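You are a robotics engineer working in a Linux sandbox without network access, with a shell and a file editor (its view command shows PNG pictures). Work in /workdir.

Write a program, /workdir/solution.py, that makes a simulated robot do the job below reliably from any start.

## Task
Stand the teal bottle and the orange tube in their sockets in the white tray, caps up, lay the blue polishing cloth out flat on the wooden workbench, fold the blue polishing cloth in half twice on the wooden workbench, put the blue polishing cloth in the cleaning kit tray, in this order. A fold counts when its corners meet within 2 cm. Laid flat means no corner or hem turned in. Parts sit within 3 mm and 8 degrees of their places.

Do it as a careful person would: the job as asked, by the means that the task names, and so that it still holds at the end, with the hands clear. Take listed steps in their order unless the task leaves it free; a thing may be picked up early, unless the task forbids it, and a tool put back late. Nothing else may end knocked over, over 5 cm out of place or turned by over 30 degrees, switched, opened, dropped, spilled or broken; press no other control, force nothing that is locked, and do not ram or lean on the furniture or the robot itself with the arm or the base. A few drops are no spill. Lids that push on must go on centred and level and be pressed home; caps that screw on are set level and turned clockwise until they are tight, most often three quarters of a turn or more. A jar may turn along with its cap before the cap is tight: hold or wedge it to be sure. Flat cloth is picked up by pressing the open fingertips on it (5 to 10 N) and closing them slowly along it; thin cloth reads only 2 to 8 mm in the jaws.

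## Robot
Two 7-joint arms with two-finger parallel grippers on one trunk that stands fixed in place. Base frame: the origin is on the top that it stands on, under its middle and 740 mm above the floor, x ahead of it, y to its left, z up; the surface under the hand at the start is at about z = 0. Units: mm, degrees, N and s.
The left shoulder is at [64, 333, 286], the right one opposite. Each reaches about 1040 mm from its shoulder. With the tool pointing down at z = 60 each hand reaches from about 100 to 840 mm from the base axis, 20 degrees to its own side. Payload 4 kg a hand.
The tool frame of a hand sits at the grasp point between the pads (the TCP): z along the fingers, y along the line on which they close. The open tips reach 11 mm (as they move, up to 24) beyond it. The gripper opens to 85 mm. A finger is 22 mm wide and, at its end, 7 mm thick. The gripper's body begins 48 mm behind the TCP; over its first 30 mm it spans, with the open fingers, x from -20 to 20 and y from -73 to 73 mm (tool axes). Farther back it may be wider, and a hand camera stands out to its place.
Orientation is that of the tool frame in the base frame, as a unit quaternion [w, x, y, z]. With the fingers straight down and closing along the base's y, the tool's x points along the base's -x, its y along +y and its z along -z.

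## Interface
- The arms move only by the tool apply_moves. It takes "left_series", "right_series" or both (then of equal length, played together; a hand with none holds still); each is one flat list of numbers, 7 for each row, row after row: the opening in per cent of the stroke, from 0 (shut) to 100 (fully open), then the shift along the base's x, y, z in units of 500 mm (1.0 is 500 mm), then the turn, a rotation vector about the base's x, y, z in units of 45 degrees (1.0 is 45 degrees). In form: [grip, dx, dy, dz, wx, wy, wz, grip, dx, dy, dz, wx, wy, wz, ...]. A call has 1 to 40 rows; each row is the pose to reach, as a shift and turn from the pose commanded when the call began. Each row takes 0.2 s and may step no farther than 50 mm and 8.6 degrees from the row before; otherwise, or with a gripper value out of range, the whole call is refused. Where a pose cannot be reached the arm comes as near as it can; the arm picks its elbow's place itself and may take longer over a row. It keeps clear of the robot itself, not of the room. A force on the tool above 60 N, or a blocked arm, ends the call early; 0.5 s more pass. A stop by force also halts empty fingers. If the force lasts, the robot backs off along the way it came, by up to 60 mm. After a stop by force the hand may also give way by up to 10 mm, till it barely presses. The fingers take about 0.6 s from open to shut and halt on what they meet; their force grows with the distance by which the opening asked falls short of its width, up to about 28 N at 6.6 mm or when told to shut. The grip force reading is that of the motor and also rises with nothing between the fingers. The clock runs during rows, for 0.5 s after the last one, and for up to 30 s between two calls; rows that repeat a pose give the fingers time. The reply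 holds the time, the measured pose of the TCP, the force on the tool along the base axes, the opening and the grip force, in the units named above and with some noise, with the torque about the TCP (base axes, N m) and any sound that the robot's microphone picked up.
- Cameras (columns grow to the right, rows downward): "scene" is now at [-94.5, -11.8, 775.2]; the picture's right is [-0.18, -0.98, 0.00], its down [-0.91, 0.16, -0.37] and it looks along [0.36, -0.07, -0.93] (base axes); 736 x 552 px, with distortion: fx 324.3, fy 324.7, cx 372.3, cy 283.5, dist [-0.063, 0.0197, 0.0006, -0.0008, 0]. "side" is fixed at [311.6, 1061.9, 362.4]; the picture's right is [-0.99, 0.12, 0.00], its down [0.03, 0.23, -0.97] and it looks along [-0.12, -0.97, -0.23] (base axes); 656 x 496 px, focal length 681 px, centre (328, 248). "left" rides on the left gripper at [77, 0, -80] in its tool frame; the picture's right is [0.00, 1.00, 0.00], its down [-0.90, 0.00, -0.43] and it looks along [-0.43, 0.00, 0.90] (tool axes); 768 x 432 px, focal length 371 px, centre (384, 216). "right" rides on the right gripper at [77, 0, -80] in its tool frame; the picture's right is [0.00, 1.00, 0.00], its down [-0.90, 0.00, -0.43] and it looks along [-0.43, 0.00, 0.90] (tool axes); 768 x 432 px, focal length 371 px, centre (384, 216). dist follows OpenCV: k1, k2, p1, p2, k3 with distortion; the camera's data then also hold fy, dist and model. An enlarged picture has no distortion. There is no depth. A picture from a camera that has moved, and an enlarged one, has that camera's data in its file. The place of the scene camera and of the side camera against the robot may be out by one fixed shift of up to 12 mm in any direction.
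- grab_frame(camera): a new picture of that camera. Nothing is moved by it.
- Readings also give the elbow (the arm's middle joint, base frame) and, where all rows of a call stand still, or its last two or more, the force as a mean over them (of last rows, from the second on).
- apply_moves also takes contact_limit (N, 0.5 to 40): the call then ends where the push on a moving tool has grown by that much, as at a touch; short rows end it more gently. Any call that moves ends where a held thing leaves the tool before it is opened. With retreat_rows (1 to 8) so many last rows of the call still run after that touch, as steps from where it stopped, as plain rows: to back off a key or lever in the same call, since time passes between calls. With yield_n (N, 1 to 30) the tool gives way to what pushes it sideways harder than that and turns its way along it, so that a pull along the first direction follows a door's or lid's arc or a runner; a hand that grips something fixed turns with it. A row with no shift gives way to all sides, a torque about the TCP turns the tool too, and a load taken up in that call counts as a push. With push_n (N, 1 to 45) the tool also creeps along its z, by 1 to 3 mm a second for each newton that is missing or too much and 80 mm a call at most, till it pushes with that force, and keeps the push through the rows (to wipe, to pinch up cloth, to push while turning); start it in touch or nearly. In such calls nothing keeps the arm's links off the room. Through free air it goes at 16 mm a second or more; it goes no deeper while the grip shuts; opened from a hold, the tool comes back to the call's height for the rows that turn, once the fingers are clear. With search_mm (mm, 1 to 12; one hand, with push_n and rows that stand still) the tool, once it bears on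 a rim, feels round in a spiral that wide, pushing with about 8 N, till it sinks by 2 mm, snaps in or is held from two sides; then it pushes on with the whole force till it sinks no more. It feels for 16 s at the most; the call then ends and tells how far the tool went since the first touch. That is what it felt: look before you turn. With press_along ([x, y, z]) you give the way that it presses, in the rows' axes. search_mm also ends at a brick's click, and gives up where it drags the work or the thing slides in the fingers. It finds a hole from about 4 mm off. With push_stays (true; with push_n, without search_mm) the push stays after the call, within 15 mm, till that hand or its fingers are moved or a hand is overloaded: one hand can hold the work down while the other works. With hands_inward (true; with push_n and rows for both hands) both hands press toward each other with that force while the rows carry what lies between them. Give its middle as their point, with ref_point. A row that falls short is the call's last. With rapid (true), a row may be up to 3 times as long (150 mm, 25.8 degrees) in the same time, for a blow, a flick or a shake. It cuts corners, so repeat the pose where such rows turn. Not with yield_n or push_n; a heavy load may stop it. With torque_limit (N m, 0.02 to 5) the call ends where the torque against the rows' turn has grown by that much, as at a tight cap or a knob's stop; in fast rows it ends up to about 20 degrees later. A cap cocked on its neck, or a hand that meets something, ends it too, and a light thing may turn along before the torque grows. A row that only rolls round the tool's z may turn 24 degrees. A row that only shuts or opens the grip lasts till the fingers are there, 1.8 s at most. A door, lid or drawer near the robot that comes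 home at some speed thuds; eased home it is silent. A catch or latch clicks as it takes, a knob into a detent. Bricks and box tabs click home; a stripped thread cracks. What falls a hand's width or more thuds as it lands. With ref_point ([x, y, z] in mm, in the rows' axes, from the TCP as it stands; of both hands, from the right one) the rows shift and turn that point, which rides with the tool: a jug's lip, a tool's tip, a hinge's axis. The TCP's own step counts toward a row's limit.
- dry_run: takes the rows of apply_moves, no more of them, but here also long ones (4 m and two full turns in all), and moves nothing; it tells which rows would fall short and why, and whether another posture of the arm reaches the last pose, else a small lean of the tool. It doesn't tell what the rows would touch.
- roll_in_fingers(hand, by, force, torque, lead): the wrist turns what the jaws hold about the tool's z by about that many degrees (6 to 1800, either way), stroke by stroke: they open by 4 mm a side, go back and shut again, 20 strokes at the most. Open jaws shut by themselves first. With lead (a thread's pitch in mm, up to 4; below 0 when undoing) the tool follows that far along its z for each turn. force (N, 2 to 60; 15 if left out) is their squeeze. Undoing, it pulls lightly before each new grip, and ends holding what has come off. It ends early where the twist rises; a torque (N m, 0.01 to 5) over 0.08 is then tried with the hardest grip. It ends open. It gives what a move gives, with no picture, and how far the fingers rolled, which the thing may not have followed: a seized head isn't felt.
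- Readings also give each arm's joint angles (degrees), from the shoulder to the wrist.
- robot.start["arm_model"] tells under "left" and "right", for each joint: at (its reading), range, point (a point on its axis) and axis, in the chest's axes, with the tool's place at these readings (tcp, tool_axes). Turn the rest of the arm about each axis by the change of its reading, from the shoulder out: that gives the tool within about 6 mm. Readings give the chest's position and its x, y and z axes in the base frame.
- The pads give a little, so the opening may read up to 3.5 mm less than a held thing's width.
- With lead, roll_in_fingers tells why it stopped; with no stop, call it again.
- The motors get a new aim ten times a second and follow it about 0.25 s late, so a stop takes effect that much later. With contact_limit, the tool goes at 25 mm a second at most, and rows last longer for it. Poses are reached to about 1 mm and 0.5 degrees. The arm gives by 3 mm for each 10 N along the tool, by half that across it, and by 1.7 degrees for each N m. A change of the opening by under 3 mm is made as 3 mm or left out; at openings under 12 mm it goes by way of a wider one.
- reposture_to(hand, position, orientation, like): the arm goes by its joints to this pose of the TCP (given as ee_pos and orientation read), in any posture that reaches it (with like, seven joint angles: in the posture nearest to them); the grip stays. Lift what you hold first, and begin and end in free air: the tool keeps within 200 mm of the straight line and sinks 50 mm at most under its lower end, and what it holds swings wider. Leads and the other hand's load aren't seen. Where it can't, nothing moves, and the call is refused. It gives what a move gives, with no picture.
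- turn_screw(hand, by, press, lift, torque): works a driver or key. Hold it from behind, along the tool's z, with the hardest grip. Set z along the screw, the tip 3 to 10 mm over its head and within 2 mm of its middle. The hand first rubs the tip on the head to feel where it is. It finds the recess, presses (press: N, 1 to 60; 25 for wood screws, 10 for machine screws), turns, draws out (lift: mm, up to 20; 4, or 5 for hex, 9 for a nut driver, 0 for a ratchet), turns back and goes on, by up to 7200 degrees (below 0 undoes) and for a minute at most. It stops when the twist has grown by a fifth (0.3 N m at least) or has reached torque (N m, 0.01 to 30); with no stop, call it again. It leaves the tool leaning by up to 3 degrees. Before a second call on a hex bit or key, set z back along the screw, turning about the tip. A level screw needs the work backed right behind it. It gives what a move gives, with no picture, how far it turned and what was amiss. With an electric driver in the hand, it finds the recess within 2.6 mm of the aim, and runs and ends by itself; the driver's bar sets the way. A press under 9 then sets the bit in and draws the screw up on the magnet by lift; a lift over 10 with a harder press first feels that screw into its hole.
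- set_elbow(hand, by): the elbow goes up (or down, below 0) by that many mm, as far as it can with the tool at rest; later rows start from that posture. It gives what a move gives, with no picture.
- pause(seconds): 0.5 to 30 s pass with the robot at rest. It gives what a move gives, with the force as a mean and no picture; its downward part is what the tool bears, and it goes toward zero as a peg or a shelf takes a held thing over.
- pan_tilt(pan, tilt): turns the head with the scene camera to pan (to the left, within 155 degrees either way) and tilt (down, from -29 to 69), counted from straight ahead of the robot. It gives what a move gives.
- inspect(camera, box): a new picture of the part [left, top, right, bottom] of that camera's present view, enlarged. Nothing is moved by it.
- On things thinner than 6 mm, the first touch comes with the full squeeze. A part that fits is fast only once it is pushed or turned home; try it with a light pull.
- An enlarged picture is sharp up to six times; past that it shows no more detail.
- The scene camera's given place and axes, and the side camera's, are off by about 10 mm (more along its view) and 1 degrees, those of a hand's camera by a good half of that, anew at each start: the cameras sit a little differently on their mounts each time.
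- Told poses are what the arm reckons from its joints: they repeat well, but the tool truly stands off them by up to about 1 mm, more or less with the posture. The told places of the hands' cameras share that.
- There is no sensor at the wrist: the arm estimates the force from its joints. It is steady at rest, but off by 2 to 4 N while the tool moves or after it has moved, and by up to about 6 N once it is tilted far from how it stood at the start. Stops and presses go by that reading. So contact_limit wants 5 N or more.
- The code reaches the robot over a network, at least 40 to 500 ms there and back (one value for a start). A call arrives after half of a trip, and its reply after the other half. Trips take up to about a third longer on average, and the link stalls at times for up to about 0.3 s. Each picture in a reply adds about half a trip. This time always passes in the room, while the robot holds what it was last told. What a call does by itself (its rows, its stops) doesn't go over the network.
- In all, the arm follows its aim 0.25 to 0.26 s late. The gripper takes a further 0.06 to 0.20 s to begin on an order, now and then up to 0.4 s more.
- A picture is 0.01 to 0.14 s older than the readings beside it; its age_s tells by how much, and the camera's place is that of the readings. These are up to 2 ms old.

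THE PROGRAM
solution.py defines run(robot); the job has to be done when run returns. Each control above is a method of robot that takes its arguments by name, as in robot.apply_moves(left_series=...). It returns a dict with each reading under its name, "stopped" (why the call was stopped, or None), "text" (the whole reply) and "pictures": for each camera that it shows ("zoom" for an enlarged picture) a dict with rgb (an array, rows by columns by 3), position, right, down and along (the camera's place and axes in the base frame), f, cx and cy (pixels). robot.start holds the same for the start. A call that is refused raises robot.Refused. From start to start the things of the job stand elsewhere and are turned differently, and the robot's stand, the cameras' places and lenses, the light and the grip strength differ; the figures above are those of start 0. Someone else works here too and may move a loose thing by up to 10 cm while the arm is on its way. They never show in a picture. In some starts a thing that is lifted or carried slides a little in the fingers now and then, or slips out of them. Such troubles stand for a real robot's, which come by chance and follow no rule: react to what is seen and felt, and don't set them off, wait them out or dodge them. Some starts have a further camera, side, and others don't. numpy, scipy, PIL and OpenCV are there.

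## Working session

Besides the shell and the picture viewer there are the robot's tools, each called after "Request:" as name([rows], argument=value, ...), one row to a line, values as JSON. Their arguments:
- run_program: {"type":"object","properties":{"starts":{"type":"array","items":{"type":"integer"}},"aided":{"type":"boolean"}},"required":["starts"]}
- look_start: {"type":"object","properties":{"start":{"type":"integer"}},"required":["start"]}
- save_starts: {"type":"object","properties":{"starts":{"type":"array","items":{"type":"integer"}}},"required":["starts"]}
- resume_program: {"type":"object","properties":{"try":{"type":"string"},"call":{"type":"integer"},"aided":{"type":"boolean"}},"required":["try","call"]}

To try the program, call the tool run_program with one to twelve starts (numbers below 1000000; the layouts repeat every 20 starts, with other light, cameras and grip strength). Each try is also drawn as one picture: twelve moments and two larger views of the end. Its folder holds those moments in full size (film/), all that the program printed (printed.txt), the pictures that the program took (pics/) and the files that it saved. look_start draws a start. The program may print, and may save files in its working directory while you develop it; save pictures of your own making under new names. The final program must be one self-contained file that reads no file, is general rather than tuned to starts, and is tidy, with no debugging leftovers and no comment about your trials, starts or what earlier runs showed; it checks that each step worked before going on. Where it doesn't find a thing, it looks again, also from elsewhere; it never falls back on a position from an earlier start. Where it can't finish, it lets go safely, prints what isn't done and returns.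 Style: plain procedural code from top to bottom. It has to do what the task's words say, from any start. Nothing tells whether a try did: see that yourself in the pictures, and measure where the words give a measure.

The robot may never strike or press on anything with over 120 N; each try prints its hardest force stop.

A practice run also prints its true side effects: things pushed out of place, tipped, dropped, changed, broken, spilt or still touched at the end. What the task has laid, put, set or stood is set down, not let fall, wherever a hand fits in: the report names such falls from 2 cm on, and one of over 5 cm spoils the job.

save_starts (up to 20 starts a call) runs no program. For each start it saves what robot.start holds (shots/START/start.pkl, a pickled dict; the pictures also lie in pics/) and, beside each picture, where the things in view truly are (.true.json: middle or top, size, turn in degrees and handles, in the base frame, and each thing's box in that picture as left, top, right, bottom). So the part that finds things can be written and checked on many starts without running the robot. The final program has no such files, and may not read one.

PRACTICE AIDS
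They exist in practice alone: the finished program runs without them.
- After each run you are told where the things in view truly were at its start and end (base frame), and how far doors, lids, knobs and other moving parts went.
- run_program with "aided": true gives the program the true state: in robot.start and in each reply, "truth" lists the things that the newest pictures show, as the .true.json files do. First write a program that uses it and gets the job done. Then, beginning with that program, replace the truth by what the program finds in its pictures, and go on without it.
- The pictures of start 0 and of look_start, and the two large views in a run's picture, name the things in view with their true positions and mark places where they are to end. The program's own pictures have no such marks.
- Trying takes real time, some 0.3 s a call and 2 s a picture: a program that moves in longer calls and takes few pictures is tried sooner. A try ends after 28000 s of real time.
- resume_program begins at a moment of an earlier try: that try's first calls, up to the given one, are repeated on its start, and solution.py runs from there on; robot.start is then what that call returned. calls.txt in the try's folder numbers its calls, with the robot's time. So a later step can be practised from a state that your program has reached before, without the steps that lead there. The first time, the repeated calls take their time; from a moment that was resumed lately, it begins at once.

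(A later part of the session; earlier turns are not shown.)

Request:
run_program(starts=[0,1,2,4,5,6,7,8,9,10,11,12], aided=true)

```text
start 0: the program ran to its end; ended at 163 s after 62 calls; force stops 0; side effects: none; picture: runs/031_start0/film.png
truly, at the start (base frame, mm): teal mist bottle middle [478.0, -210.0, 16.0], turned -84.0 degrees; orange swab tube middle [330.0, -205.0, 9.0], turned 0.0 degrees; blue polishing cloth middle [364.0, 90.0, 16.0], its own corners [[296.0, 162.0, 13.0], [351.0, 89.0, 1.0], [385.0, -76.0, 1.0], [431.0, 176.0, 1.0]], 36% lying open; wooden workbench top [339.0, -135.0, 0.0], turned 90.0 degrees; cleaning kit tray top [340.0, -353.0, 4.0], turned 90.0 degrees; cleaning kit tray middle [340.0, -385.0, 15.0], turned -90.0 degrees
truly, at the end (base frame, mm): teal mist bottle middle [479.0, -228.0, 16.0], turned -84.0 degrees; orange swab tube middle [242.0, -209.0, 9.0], turned -174.0 degrees; blue polishing cloth middle [311.0, -352.0, 15.0], its own corners [[398.0, -410.0, 19.0], [314.0, -309.0, 5.0], [391.0, -432.0, 5.0], [401.0, -412.0, 6.0]], 25% lying open; wooden workbench top [339.0, -135.0, 0.0], turned 90.0 degrees; cleaning kit tray top [340.0, -353.0, 4.0], turned 90.0 degrees; cleaning kit tray middle [340.0, -385.0, 15.0], turned -90.0 degrees; purple t-shirt middle [469.0, -717.0, 44.0], its own corners (two of the hem, then the upper outer ends) [[562.0, -709.0, 4.0], [458.0, -736.0, 2.0], [549.0, -589.0, 12.0], [537.0, -777.0, 1.0]], the middle of its top edge [358.0, -686.0, 4.0], 12% lying open
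V ((40, 8, 4, 6), (4, 3.5, 5), ('F', 55, 46, 54, 0, 5))
flat 295 189 2 280 -101 7 564 -113 1 572 156 1 sides 279 290 284 269 shear 1.6
[2.4, 2.7]
fold1 [] along -2 -1 lat -13 -3 = 13 3 z 1 1 1 2
held 2.4 2.7 moved 14 -10 -19 0 z 0 1 1 16
laid2 [] along -79 36 31 12 lat -28 6 14 8 = 121 z 8 1 1 30
free2 [] along -17 13 8 -3 lat 1 -5 5 -1 = 32 z 9 1 1 11
open F4 0  2 [] along -4 10 2 -8 lat -7 -2 8 1 = 22 z 10 1 1 14
pressing F6 2 [] along -6 9 5 -8 lat -7 -3 7 3 = 18 z 2 0 1 3
pressed2 [] along -5 9 5 -9 lat -6 -3 7 2 = 20 z 7 1 1 10
held 6.8
pinch3 [] along -9 13 6 -10 lat -6 -2 7 2 = 37 z 30 1 1 14
tray2 [] along 13 -63 36 14 lat 26 -81 25 30 = 145 z 19 5 5 6

start 1: the program ran to its end; ended at 117 s after 53 calls; force stops 0; side effects: none; picture: runs/031_start1/film.png
truly, at the start (base frame, mm): teal mist bottle middle [441.0, -202.0, 16.0], turned -94.0 degrees; orange swab tube middle [330.0, -205.0, 9.0], turned 0.0 degrees; blue polishing cloth middle [364.0, 90.0, 16.0], its own corners [[296.0, 162.0, 13.0], [351.0, 89.0, 1.0], [385.0, -77.0, 1.0], [431.0, 175.0, 1.0]], 36% lying open; wooden workbench top [339.0, -135.0, 0.0], turned 90.0 degrees; cleaning kit tray top [340.0, -354.0, 4.0], turned 90.0 degrees; cleaning kit tray middle [340.0, -385.0, 15.0], turned -90.0 degrees
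truly, at the end (base frame, mm): teal mist bottle middle [440.0, -224.0, 16.0], turned -95.0 degrees; orange swab tube middle [330.0, -205.0, 9.0], turned 0.0 degrees; blue polishing cloth middle [401.0, -30.0, 4.0], its own corners [[422.0, 17.0, 6.0], [468.0, -98.0, 1.0], [469.0, -109.0, 1.0], [464.0, -113.0, 13.0]], 25% lying open; wooden workbench top [339.0, -135.0, 0.0], turned 90.0 degrees; cleaning kit tray top [340.0, -354.0, 4.0], turned 90.0 degrees; cleaning kit tray middle [340.0, -385.0, 15.0], turned -90.0 degrees
V ((40, -4, 2, 6), (4, 3.5, 5), ('F', 55, 58, 66, 7, 5))
flat 294 186 1 286 -103 7 574 -114 1 572 160 1 sides 279 289 288 274 shear 2.2
[2.4, 2.7]
fold1 [] along -5 0 lat -12 -4 = 13 4 z 1 1 1 2
held 8.9 5.7 moved 18 -14 -16 6 z 0 1 1 7
laid2 [] along -99 44 46 10 lat -34 13 15 6 = 154 z 15 1 1 25
free2 [] along -92 34 36 22 lat -23 9 11 3 = 133 z 13 1 1 26
open F2 1  2 [] along -91 23 31 38 lat -35 13 13 9 = 137 z 6 1 1 16
pressing F5 2 [] along -91 21 32 38 lat -36 13 12 11 = 137 z 6 0 0 6
pressed2 [] along -92 22 33 37 lat -36 13 14 9 = 137 z 6 1 1 13

start 2: the program ran to its end; ended at 139 s after 61 calls; force stops 0; side effects: none; picture: runs/031_start2/film.png
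truly, at the start (base frame, mm): teal mist bottle middle [444.0, -187.0, 16.0], turned -95.0 degrees; orange swab tube middle [330.0, -205.0, 9.0], turned 0.0 degrees; blue polishing cloth middle [364.0, 90.0, 16.0], its own corners [[296.0, 162.0, 13.0], [351.0, 89.0, 1.0], [385.0, -76.0, 1.0], [431.0, 176.0, 1.0]], 36% lying open; wooden workbench top [339.0, -135.0, 0.0], turned 90.0 degrees; cleaning kit tray top [340.0, -353.0, 4.0], turned 90.0 degrees; cleaning kit tray middle [340.0, -385.0, 15.0], turned -90.0 degrees
truly, at the end (base frame, mm): teal mist bottle middle [440.0, -225.0, 16.0], turned 84.0 degrees; orange swab tube middle [282.0, -217.0, 9.0], turned 178.0 degrees; blue polishing cloth middle [270.0, -279.0, 23.0], its own corners [[352.0, -411.0, 6.0], [325.0, -203.0, 20.0], [339.0, -198.0, 5.0], [321.0, -228.0, 1.0]], 29% lying open; wooden workbench top [339.0, -135.0, 0.0], turned 90.0 degrees; cleaning kit tray top [340.0, -353.0, 4.0], turned 90.0 degrees; cleaning kit tray middle [340.0, -385.0, 15.0], turned -90.0 degrees; purple t-shirt middle [469.0, -717.0, 44.0], its own corners (two of the hem, then the upper outer ends) [[562.0, -709.0, 4.0], [458.0, -736.0, 2.0], [549.0, -589.0, 12.0], [537.0, -777.0, 1.0]], the middle of its top edge [358.0, -686.0, 4.0], 12% lying open
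V ((46, 8, 4, 6), (4, 3.5, 5), ('F', 62, 80, 80, 9, 2))
flat 292 186 2 281 -104 7 569 -112 1 569 156 1 sides 279 290 288 268 shear 1.7
[2.9, 2.4]
fold1 [] along -4 2 lat -13 -7 = 14 7 z 1 1 1 2
held 1.7 6.5 moved 15 -9 -22 4 z 0 1 1 16
laid2 [] along -28 22 16 -10 lat -4 -7 11 0 = 61 z 35 1 1 29
free2 [] along -15 14 8 -7 lat -1 -9 10 1 = 31 z 8 1 1 10
open F2 1  2 [] along 11 6 -2 -15 lat -11 -7 13 5 = 31 z 5 1 1 13
pressing F4 2 [] along 9 6 0 -15 lat -11 -7 12 6 = 30 z 3 0 1 5
pressed2 [] along 10 7 -1 -15 lat -11 -7 13 5 = 30 z 4 1 1 10
held 9.1
pinch3 [] along 17 3 -8 -12 lat 1 -4 4 0 = 44 z 44 2 19 23
tray2 [] along 140 -52 -61 -27 lat 59 -25 -13 -22 = 213 z 6 20 5 1

start 4: the program ran to its end; ended at 159 s after 64 calls; force stops 0; side effects: none; picture: runs/031_start4/film.png
truly, at the start (base frame, mm): teal mist bottle middle [468.0, -188.0, 16.0], turned -97.0 degrees; orange swab tube middle [330.0, -205.0, 9.0], turned 0.0 degrees; blue polishing cloth middle [364.0, 90.0, 16.0], its own corners [[296.0, 162.0, 13.0], [351.0, 89.0, 1.0], [385.0, -76.0, 1.0], [431.0, 176.0, 1.0]], 36% lying open; wooden workbench top [339.0, -135.0, 0.0], turned 90.0 degrees; cleaning kit tray top [340.0, -353.0, 4.0], turned 90.0 degrees; cleaning kit tray middle [340.0, -385.0, 15.0], turned -90.0 degrees
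truly, at the end (base frame, mm): teal mist bottle middle [465.0, -236.0, 16.0], turned 85.0 degrees; orange swab tube middle [236.0, -211.0, 9.0], turned -174.0 degrees; blue polishing cloth middle [308.0, -346.0, 13.0], its own corners [[382.0, -286.0, 12.0], [254.0, -253.0, 5.0], [387.0, -286.0, 5.0], [383.0, -287.0, 12.0]], 27% lying open; wooden workbench top [339.0, -135.0, 0.0], turned 90.0 degrees; cleaning kit tray top [340.0, -353.0, 4.0], turned 90.0 degrees; cleaning kit tray middle [340.0, -385.0, 15.0], turned -90.0 degrees; purple t-shirt middle [469.0, -717.0, 44.0], its own corners (two of the hem, then the upper outer ends) [[562.0, -709.0, 4.0], [458.0, -736.0, 2.0], [549.0, -589.0, 12.0], [537.0, -777.0, 1.0]], the middle of its top edge [358.0, -686.0, 4.0], 12% lying open
V ((40, 8, 4, 6), (6, 3, 0.5), ('H', 55, 50, 58, 0, 5))
flat 290 176 2 284 -112 6 569 -112 1 571 152 1 sides 282 288 285 264 shear 1.2
[2.9, 2.9]
fold1 [] along -4 0 lat -14 -3 = 15 3 z 1 1 1 2
held 4.3 4.7 moved 13 -12 -21 1 z 0 1 1 1
laid2 [] along -52 32 24 -4 lat -17 0 13 5 = 85 z 5 1 1 23
free2 [] along -10 9 1 1 lat -3 -5 8 0 = 23 z 14 1 1 14
open F2 0  2 [] along -9 8 0 0 lat -3 -5 8 -1 = 22 z 15 1 1 14
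pressing F6 2 [] along -9 6 3 -1 lat -2 -6 8 1 = 16 z 3 0 1 3
pressed2 [] along -9 6 3 -1 lat -3 -5 9 -1 = 19 z 10 1 1 11
held 2.9
pinch3 [] along 2 1 -6 4 lat 2 -4 4 -1 = 20 z 25 6 7 23
tray2 [] along 31 -100 36 33 lat -3 9 -2 -4 = 137 z 12 5 5 12

start 5: the program ran to its end; ended at 138 s after 62 calls; force stops 0; side effects: none; picture: runs/031_start5/film.png
truly, at the start (base frame, mm): teal mist bottle middle [422.0, -195.0, 16.0], turned -93.0 degrees; orange swab tube middle [330.0, -205.0, 9.0], turned 0.0 degrees; blue polishing cloth middle [364.0, 90.0, 16.0], its own corners [[296.0, 162.0, 13.0], [351.0, 89.0, 1.0], [385.0, -76.0, 1.0], [431.0, 176.0, 1.0]], 36% lying open; wooden workbench top [339.0, -135.0, 0.0], turned 90.0 degrees; cleaning kit tray top [340.0, -353.0, 4.0], turned 90.0 degrees; cleaning kit tray middle [340.0, -385.0, 15.0], turned -90.0 degrees
truly, at the end (base frame, mm): teal mist bottle middle [420.0, -225.0, 16.0], turned 86.0 degrees; orange swab tube middle [239.0, -209.0, 9.0], turned -174.0 degrees; blue polishing cloth middle [315.0, -355.0, 13.0], its own corners [[401.0, -412.0, 18.0], [326.0, -322.0, 5.0], [393.0, -435.0, 5.0], [392.0, -417.0, 17.0]], 26% lying open; wooden workbench top [339.0, -135.0, 0.0], turned 90.0 degrees; cleaning kit tray top [340.0, -353.0, 4.0], turned 90.0 degrees; cleaning kit tray middle [340.0, -385.0, 15.0], turned -90.0 degrees; purple t-shirt middle [469.0, -717.0, 44.0], its own corners (two of the hem, then the upper outer ends) [[562.0, -709.0, 4.0], [458.0, -736.0, 2.0], [549.0, -589.0, 12.0], [537.0, -777.0, 1.0]], the middle of its top edge [358.0, -686.0, 4.0], 12% lying open
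V ((40, -4, 2, 6), (6, 3, 0.5), ('F', 55, 46, 54, 0, 5))
flat 289 183 1 282 -107 7 567 -112 1 571 157 1 sides 283 290 285 269 shear 1.7
[2.8, 2.5]
fold1 [] along -5 4 lat -13 -5 = 14 6 z 1 1 1 2
held 3.1 5.6 moved 21 -9 -16 7 z 1 1 1 7
laid2 [] along -20 18 16 -14 lat 2 -4 10 -8 = 42 z 20 1 1 24
free2 [] along -18 13 13 -8 lat 2 -5 9 -7 = 36 z 17 1 1 16
open F3 4  2 [] along -8 6 9 -7 lat -2 -4 10 -5 = 26 z 17 1 1 16
pressing F4 2 [] along -8 6 10 -8 lat 0 -6 9 -3 = 25 z 15 0 1 13
pressed2 [] along -8 7 9 -8 lat 0 -6 9 -3 = 25 z 16 1 1 14
held 6.4
pinch3 [] along -12 10 9 -8 lat -1 -3 11 -7 = 37 z 29 1 1 23
tray2 [] along 13 -68 37 19 lat 25 -60 19 16 = 131 z 18 5 5 17

start 6: the program ran to its end; ended at 121 s after 61 calls; force stops 0; side effects: none; picture: runs/031_start6/film.png
truly, at the start (base frame, mm): teal mist bottle middle [459.0, -197.0, 16.0], turned -87.0 degrees; orange swab tube middle [330.0, -205.0, 9.0], turned 0.0 degrees; blue polishing cloth middle [364.0, 90.0, 16.0], its own corners [[296.0, 162.0, 13.0], [351.0, 89.0, 1.0], [385.0, -76.0, 1.0], [431.0, 176.0, 1.0]], 36% lying open; wooden workbench top [339.0, -135.0, 0.0], turned 90.0 degrees; cleaning kit tray top [340.0, -353.0, 4.0], turned 90.0 degrees; cleaning kit tray middle [340.0, -385.0, 15.0], turned -90.0 degrees
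truly, at the end (base frame, mm): teal mist bottle middle [458.0, -225.0, 16.0], turned -90.0 degrees; orange swab tube middle [252.0, -208.0, 9.0], turned -174.0 degrees; blue polishing cloth middle [305.0, -355.0, 16.0], its own corners [[394.0, -410.0, 14.0], [301.0, -253.0, 5.0], [392.0, -431.0, 5.0], [394.0, -415.0, 6.0]], 25% lying open; wooden workbench top [339.0, -135.0, 0.0], turned 90.0 degrees; cleaning kit tray top [340.0, -353.0, 4.0], turned 90.0 degrees; cleaning kit tray middle [340.0, -385.0, 15.0], turned -90.0 degrees; purple t-shirt middle [469.0, -717.0, 44.0], its own corners (two of the hem, then the upper outer ends) [[562.0, -709.0, 4.0], [458.0, -736.0, 2.0], [549.0, -589.0, 12.0], [537.0, -777.0, 1.0]], the middle of its top edge [358.0, -686.0, 4.0], 12% lying open
V ((46, 8, 4, 6), (6, 3, 0.5), ('F', 55, 58, 66, 7, 5))
flat 289 184 1 280 -105 7 565 -112 1 571 156 1 sides 283 289 285 268 shear 1.7
[2.3, 2.3]
fold1 [] along -6 0 lat -12 -4 = 13 4 z 1 1 1 2
held 2.0 4.0 moved 18 -7 -17 6 z 0 1 1 11
laid2 [] along -45 29 22 -6 lat -1 -1 10 -8 = 78 z 24 1 1 27
free2 [] along -17 12 6 -2 lat -5 -4 8 0 = 35 z 20 1 1 10
open F2 3  2 [] along -5 8 1 -4 lat -9 0 10 0 = 25 z 16 1 1 10
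pressing F4 2 [] along -6 7 4 -5 lat -9 -1 10 0 = 21 z 2 0 2 2
pressed2 [] along -6 8 3 -4 lat -9 -1 10 0 = 25 z 13 1 1 6
held 5.6
pinch3 [] along -2 7 -2 -3 lat -18 6 14 -3 = 44 z 31 1 1 25
tray2 [] along 25 -101 46 30 lat 32 -100 35 33 = 200 z 14 5 5 6

start 7: the program ran to its end; ended at 122 s after 56 calls; force stops 0; side effects: none; picture: runs/031_start7/film.png
truly, at the start (base frame, mm): teal mist bottle middle [467.0, -184.0, 16.0], turned -71.0 degrees; orange swab tube middle [330.0, -205.0, 9.0], turned 0.0 degrees; blue polishing cloth middle [364.0, 90.0, 16.0], its own corners [[296.0, 162.0, 13.0], [351.0, 89.0, 1.0], [385.0, -76.0, 1.0], [431.0, 176.0, 1.0]], 36% lying open; wooden workbench top [339.0, -135.0, 0.0], turned 90.0 degrees; cleaning kit tray top [340.0, -353.0, 4.0], turned 90.0 degrees; cleaning kit tray middle [340.0, -385.0, 15.0], turned -90.0 degrees
truly, at the end (base frame, mm): teal mist bottle middle [476.0, -219.0, 16.0], turned 108.0 degrees; orange swab tube middle [330.0, -205.0, 9.0], turned 0.0 degrees; blue polishing cloth middle [410.0, -38.0, 8.0], its own corners [[458.0, -103.0, 6.0], [458.0, -104.0, 1.0], [457.0, -110.0, 1.0], [446.0, -107.0, 5.0]], 20% lying open; wooden workbench top [339.0, -135.0, 0.0], turned 90.0 degrees; cleaning kit tray top [340.0, -353.0, 4.0], turned 90.0 degrees; cleaning kit tray middle [340.0, -385.0, 15.0], turned -90.0 degrees
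V ((40, 8, 4, 6), (4, 3.5, 5), ('F', 62, 80, 80, 9, 2))
flat 293 187 5 278 -101 7 562 -112 1 568 156 2 sides 277 288 284 268 shear 1.3
[2.3, 2.3]
fold1 [] along -4 -1 lat -13 -5 = 14 5 z 1 1 1 2
held 2.3 2.7 moved 14 -18 -21 0 z 1 1 1 26
laid2 [] along -23 12 15 -4 lat -1 -1 2 -1 = 43 z 21 1 1 34
free2 [] along -20 5 10 4 lat -3 1 5 -3 = 35 z 19 1 1 10
open F0 2  2 [] along -2 -2 4 -1 lat 6 -3 1 -5 = 17 z 16 1 1 6
pressing F5 2 [] along -1 -2 4 -1 lat 7 -2 0 -4 = 11 z 4 0 1 1
pressed2 [] along -2 -2 4 0 lat 6 -3 0 -4 = 16 z 14 1 1 6
held 10.1
pinch3 [] along -8 2 6 -1 lat 11 -6 -2 -3 = 21 z 10 1 2 10
TROUBLE slip

start 8: the program ran to its end; ended at 136 s after 62 calls; force stops 0; side effects: none; picture: runs/031_start8/film.png
truly, at the start (base frame, mm): teal mist bottle middle [463.0, -199.0, 16.0], turned -87.0 degrees; orange swab tube middle [330.0, -205.0, 9.0], turned 0.0 degrees; blue polishing cloth middle [364.0, 90.0, 16.0], its own corners [[296.0, 162.0, 13.0], [351.0, 89.0, 1.0], [385.0, -76.0, 1.0], [431.0, 176.0, 1.0]], 36% lying open; wooden workbench top [339.0, -135.0, 0.0], turned 90.0 degrees; cleaning kit tray top [340.0, -353.0, 4.0], turned 90.0 degrees; cleaning kit tray middle [340.0, -385.0, 15.0], turned -90.0 degrees
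truly, at the end (base frame, mm): teal mist bottle middle [464.0, -221.0, 16.0], turned -88.0 degrees; orange swab tube middle [251.0, -217.0, 9.0], turned -171.0 degrees; blue polishing cloth middle [278.0, -271.0, 17.0], its own corners [[387.0, -280.0, 24.0], [263.0, -143.0, 2.0], [279.0, -136.0, 8.0], [391.0, -296.0, 13.0]], 34% lying open; wooden workbench top [339.0, -135.0, 0.0], turned 90.0 degrees; cleaning kit tray top [340.0, -353.0, 4.0], turned 90.0 degrees; cleaning kit tray middle [340.0, -385.0, 15.0], turned -90.0 degrees; purple t-shirt middle [469.0, -717.0, 44.0], its own corners (two of the hem, then the upper outer ends) [[562.0, -709.0, 4.0], [458.0, -736.0, 2.0], [549.0, -589.0, 12.0], [537.0, -777.0, 1.0]], the middle of its top edge [358.0, -686.0, 4.0], 12% lying open
V ((40, -4, 2, 6), (4, 3.5, 5), ('H', 55, 50, 58, 0, 5))
flat 295 189 1 281 -99 7 566 -113 1 574 158 1 sides 281 288 285 271 shear 1.8
[3.1, 2.4]
fold1 [] along -2 1 lat -12 -6 = 12 6 z 1 1 1 2
held 2.4 1.8 moved 20 -14 -19 9 z 0 1 1 6
laid2 [] along -22 18 19 -14 lat -2 -1 3 -1 = 45 z 19 1 1 23
free2 [] along -20 14 17 -12 lat -1 1 5 -5 = 40 z 15 1 1 17
open F3 0  2 [] along -5 -4 4 5 lat 7 -3 2 -7 = 20 z 18 1 1 14
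pressing F11 2 [] along -3 -5 2 6 lat 8 -3 2 -7 = 19 z 4 0 0 1
pressed2 [] along -4 -4 3 5 lat 8 -3 2 -7 = 18 z 14 1 1 12
held 5.2
pinch3 [] along -5 -2 2 5 lat 10 -2 1 -8 = 32 z 30 1 1 19
tray2 [] along 68 -78 -64 74 lat -55 58 68 -71 = 200 z 24 2 8 13

start 9: the program ran to its end; ended at 142 s after 62 calls; force stops 0; side effects: none; picture: runs/031_start9/film.png
truly, at the start (base frame, mm): teal mist bottle middle [476.0, -201.0, 16.0], turned -79.0 degrees; orange swab tube middle [330.0, -205.0, 9.0], turned 0.0 degrees; blue polishing cloth middle [364.0, 90.0, 16.0], its own corners [[296.0, 162.0, 13.0], [351.0, 89.0, 1.0], [385.0, -76.0, 1.0], [431.0, 176.0, 1.0]], 36% lying open; wooden workbench top [339.0, -135.0, 0.0], turned 90.0 degrees; cleaning kit tray top [340.0, -353.0, 4.0], turned 90.0 degrees; cleaning kit tray middle [340.0, -385.0, 15.0], turned -90.0 degrees
truly, at the end (base frame, mm): teal mist bottle middle [475.0, -209.0, 16.0], turned -79.0 degrees; orange swab tube middle [251.0, -208.0, 9.0], turned -174.0 degrees; blue polishing cloth middle [316.0, -361.0, 20.0], its own corners [[402.0, -428.0, 19.0], [302.0, -376.0, 6.0], [381.0, -425.0, 5.0], [398.0, -422.0, 8.0]], 21% lying open; wooden workbench top [339.0, -135.0, 0.0], turned 90.0 degrees; cleaning kit tray top [340.0, -353.0, 4.0], turned 90.0 degrees; cleaning kit tray middle [340.0, -385.0, 15.0], turned -90.0 degrees; purple t-shirt middle [469.0, -717.0, 44.0], its own corners (two of the hem, then the upper outer ends) [[562.0, -709.0, 4.0], [458.0, -736.0, 2.0], [549.0, -589.0, 12.0], [537.0, -777.0, 1.0]], the middle of its top edge [358.0, -686.0, 4.0], 12% lying open
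V ((46, 8, 4, 6), (4, 3.5, 5), ('F', 55, 46, 54, 0, 5))
flat 292 175 4 286 -112 7 573 -113 1 573 152 1 sides 282 287 287 265 shear 1.2
[2.6, 2.6]
fold1 [] along -3 0 lat -12 -4 = 12 4 z 1 1 1 2
held 1.9 3.2 moved 17 -16 -19 5 z 0 1 1 20
laid2 [] along -32 19 17 -4 lat -4 5 8 -8 = 55 z 20 1 1 32
free2 [] along -24 11 9 4 lat -5 2 6 -4 = 42 z 22 1 1 13
open F1 2  2 [] along 8 0 -3 -5 lat -8 4 6 -2 = 26 z 20 1 1 14
pressing F2 2 [] along 8 0 -1 -6 lat -6 2 6 -1 = 17 z 10 0 1 2
pressed2 [] along 7 0 -1 -5 lat -8 2 6 -1 = 22 z 16 1 1 9
held 5.1
pinch3 [] along 7 4 -10 -1 lat -11 9 8 -5 = 44 z 40 1 5 29
tray2 [] along 2 -7 7 -2 lat 35 -78 14 29 = 113 z 19 6 5 8

start 10: the program ran to its end; ended at 118 s after 52 calls; force stops 0; side effects: none; picture: runs/031_start10/film.png
truly, at the start (base frame, mm): teal mist bottle middle [461.0, -196.0, 16.0], turned -100.0 degrees; orange swab tube middle [330.0, -205.0, 9.0], turned 0.0 degrees; blue polishing cloth middle [364.0, 90.0, 16.0], its own corners [[296.0, 162.0, 13.0], [351.0, 89.0, 1.0], [385.0, -76.0, 1.0], [431.0, 176.0, 1.0]], 36% lying open; wooden workbench top [339.0, -135.0, 0.0], turned 90.0 degrees; cleaning kit tray top [340.0, -353.0, 4.0], turned 90.0 degrees; cleaning kit tray middle [340.0, -385.0, 15.0], turned -90.0 degrees
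truly, at the end (base frame, mm): teal mist bottle middle [457.0, -224.0, 16.0], turned 81.0 degrees; orange swab tube middle [330.0, -205.0, 9.0], turned 0.0 degrees; blue polishing cloth middle [407.0, -60.0, 5.0], its own corners [[459.0, -55.0, 4.0], [480.0, -115.0, 1.0], [497.0, -111.0, 1.0], [474.0, -111.0, 13.0]], 26% lying open; wooden workbench top [339.0, -135.0, 0.0], turned 90.0 degrees; cleaning kit tray top [340.0, -353.0, 4.0], turned 90.0 degrees; cleaning kit tray middle [340.0, -385.0, 15.0], turned -90.0 degrees
V ((40, 8, 4, 6), (6, 3, 0.5), ('F', 55, 58, 66, 7, 5))
flat 294 186 4 281 -103 7 565 -113 1 571 155 1 sides 279 289 284 268 shear 1.6
[2.4, 2.4]
fold1 [] along -4 -1 lat -15 -5 = 16 5 z 1 1 1 2
held 2.0 4.8 moved 12 -14 -28 -1 z 0 1 1 1
laid2 [] along -69 40 32 -3 lat 6 -9 8 -5 = 111 z 8 1 1 20
free2 [] along -76 37 29 11 lat -2 -3 14 -8 = 113 z 6 1 1 14
open F4 0  2 [] along -42 17 11 14 lat -21 3 20 -3 = 66 z 4 1 1 15
pressing F5 2 [] along -42 17 13 12 lat -21 3 20 -1 = 68 z 4 1 1 12
pressed2 [] along -42 17 12 13 lat -21 3 20 -3 = 68 z 4 1 1 13

start 11: the program ran to its end; ended at 136 s after 61 calls; force stops 0; side effects: none; picture: runs/031_start11/film.png
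truly, at the start (base frame, mm): teal mist bottle middle [469.0, -191.0, 16.0], turned -111.0 degrees; orange swab tube middle [330.0, -205.0, 9.0], turned 0.0 degrees; blue polishing cloth middle [364.0, 90.0, 16.0], its own corners [[296.0, 162.0, 13.0], [351.0, 89.0, 1.0], [385.0, -76.0, 1.0], [431.0, 176.0, 1.0]], 36% lying open; wooden workbench top [339.0, -135.0, 0.0], turned 90.0 degrees; cleaning kit tray top [340.0, -353.0, 4.0], turned 90.0 degrees; cleaning kit tray middle [340.0, -385.0, 15.0], turned -90.0 degrees
truly, at the end (base frame, mm): teal mist bottle middle [463.0, -228.0, 16.0], turned -105.0 degrees; orange swab tube middle [192.0, -218.0, 9.0], turned -169.0 degrees; blue polishing cloth middle [257.0, -270.0, 24.0], its own corners [[369.0, -404.0, 5.0], [273.0, -179.0, 2.0], [252.0, -140.0, 9.0], [284.0, -221.0, 5.0]], 31% lying open; wooden workbench top [339.0, -135.0, 0.0], turned 90.0 degrees; cleaning kit tray top [340.0, -353.0, 4.0], turned 90.0 degrees; cleaning kit tray middle [340.0, -385.0, 15.0], turned -90.0 degrees; purple t-shirt middle [469.0, -717.0, 44.0], its own corners (two of the hem, then the upper outer ends) [[562.0, -709.0, 4.0], [458.0, -736.0, 2.0], [549.0, -589.0, 12.0], [537.0, -777.0, 1.0]], the middle of its top edge [358.0, -686.0, 4.0], 12% lying open
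V ((40, -4, 2, 6), (6, 3, 0.5), ('F', 62, 80, 80, 9, 2))
flat 292 186 2 282 -102 7 567 -112 1 570 156 1 sides 280 288 285 268 shear 2.1
[2.8, 2.8]
fold1 [] along -4 3 lat -13 -6 = 14 7 z 1 1 1 2
held 2.4 6.0 moved 20 -12 -17 7 z 1 1 1 15
laid2 [] along -22 14 18 -10 lat 3 -3 9 -8 = 45 z 21 1 1 29
free2 [] along -20 12 15 -7 lat 0 -1 10 -9 = 40 z 18 1 1 11
open F2 2  2 [] along -8 5 12 -9 lat 4 -3 6 -7 = 27 z 14 1 1 11
pressing F4 2 [] along -6 2 12 -7 lat 4 -4 4 -4 = 20 z 4 0 2 2
pressed2 [] along -8 4 12 -8 lat 4 -3 4 -6 = 24 z 11 1 1 9
held 12.5
pinch3 [] along -7 2 14 -9 lat 3 1 0 -4 = 27 z 6 1 1 14
tray2 [] along 170 -58 -97 -15 lat 69 -20 -39 -10 = 289 z 5 2 9 5

start 12: the program ran to its end; ended at 154 s after 62 calls; force stops 0; side effects: none; picture: runs/031_start12/film.png
truly, at the start (base frame, mm): teal mist bottle middle [436.0, -203.0, 16.0], turned -101.0 degrees; orange swab tube middle [330.0, -205.0, 9.0], turned 0.0 degrees; blue polishing cloth middle [364.0, 90.0, 16.0], its own corners [[296.0, 162.0, 13.0], [351.0, 89.0, 1.0], [385.0, -76.0, 1.0], [431.0, 176.0, 1.0]], 36% lying open; wooden workbench top [339.0, -135.0, 0.0], turned 90.0 degrees; cleaning kit tray top [340.0, -353.0, 4.0], turned 90.0 degrees
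truly, at the end (base frame, mm): teal mist bottle middle [434.0, -214.0, 16.0], turned -101.0 degrees; orange swab tube middle [277.0, -207.0, 9.0], turned 4.0 degrees; blue polishing cloth middle [314.0, -339.0, 15.0], its own corners [[404.0, -284.0, 24.0], [245.0, -234.0, 27.0], [404.0, -299.0, 5.0], [403.0, -296.0, 21.0]], 30% lying open; wooden workbench top [339.0, -135.0, 0.0], turned 90.0 degrees; cleaning kit tray top [340.0, -353.0, 4.0], turned 90.0 degrees; cleaning kit tray middle [340.0, -385.0, 15.0], turned -90.0 degrees; purple t-shirt middle [469.0, -717.0, 44.0], its own corners (two of the hem, then the upper outer ends) [[562.0, -709.0, 4.0], [458.0, -736.0, 2.0], [549.0, -589.0, 12.0], [537.0, -777.0, 1.0]], the middle of its top edge [358.0, -686.0, 4.0], 12% lying open
V ((46, 8, 4, 6), (6, 3, 0.5), ('H', 55, 50, 58, 0, 5))
flat 290 184 2 280 -105 7 565 -112 1 567 156 1 sides 278 289 285 268 shear 1.6
[2.4, 2.4]
fold1 [] along -4 2 lat -13 -3 = 14 4 z 1 1 1 2
held 4.0 3.3 moved 17 -18 -21 3 z 1 1 1 24
laid2 [] along -26 16 17 -7 lat -2 0 5 -3 = 48 z 21 1 1 33
free2 [] along -24 9 11 3 lat -4 1 6 -3 = 40 z 19 1 1 11
open F2 1  2 [] along -2 1 5 -4 lat 7 -3 1 -5 = 20 z 17 1 1 9
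pressing F9 2 [] along -1 0 7 -5 lat 8 -4 0 -4 = 13 z 4 0 1 1
pressed2 [] along -3 0 7 -5 lat 8 -3 0 -5 = 19 z 14 1 1 6
held 5.3
pinch3 [] along -3 2 1 0 lat 7 1 -1 -6 = 44 z 44 1 18 31
tray2 [] along 40 -119 40 39 lat -6 45 -21 -18 = 173 z 24 27 5 21
```

```bash
cd /workdir; ls
```

```text
kin.py
last.sh
mk.sh
mont.py
pics
runs
shots
solution.py
src
start0
t
v
```

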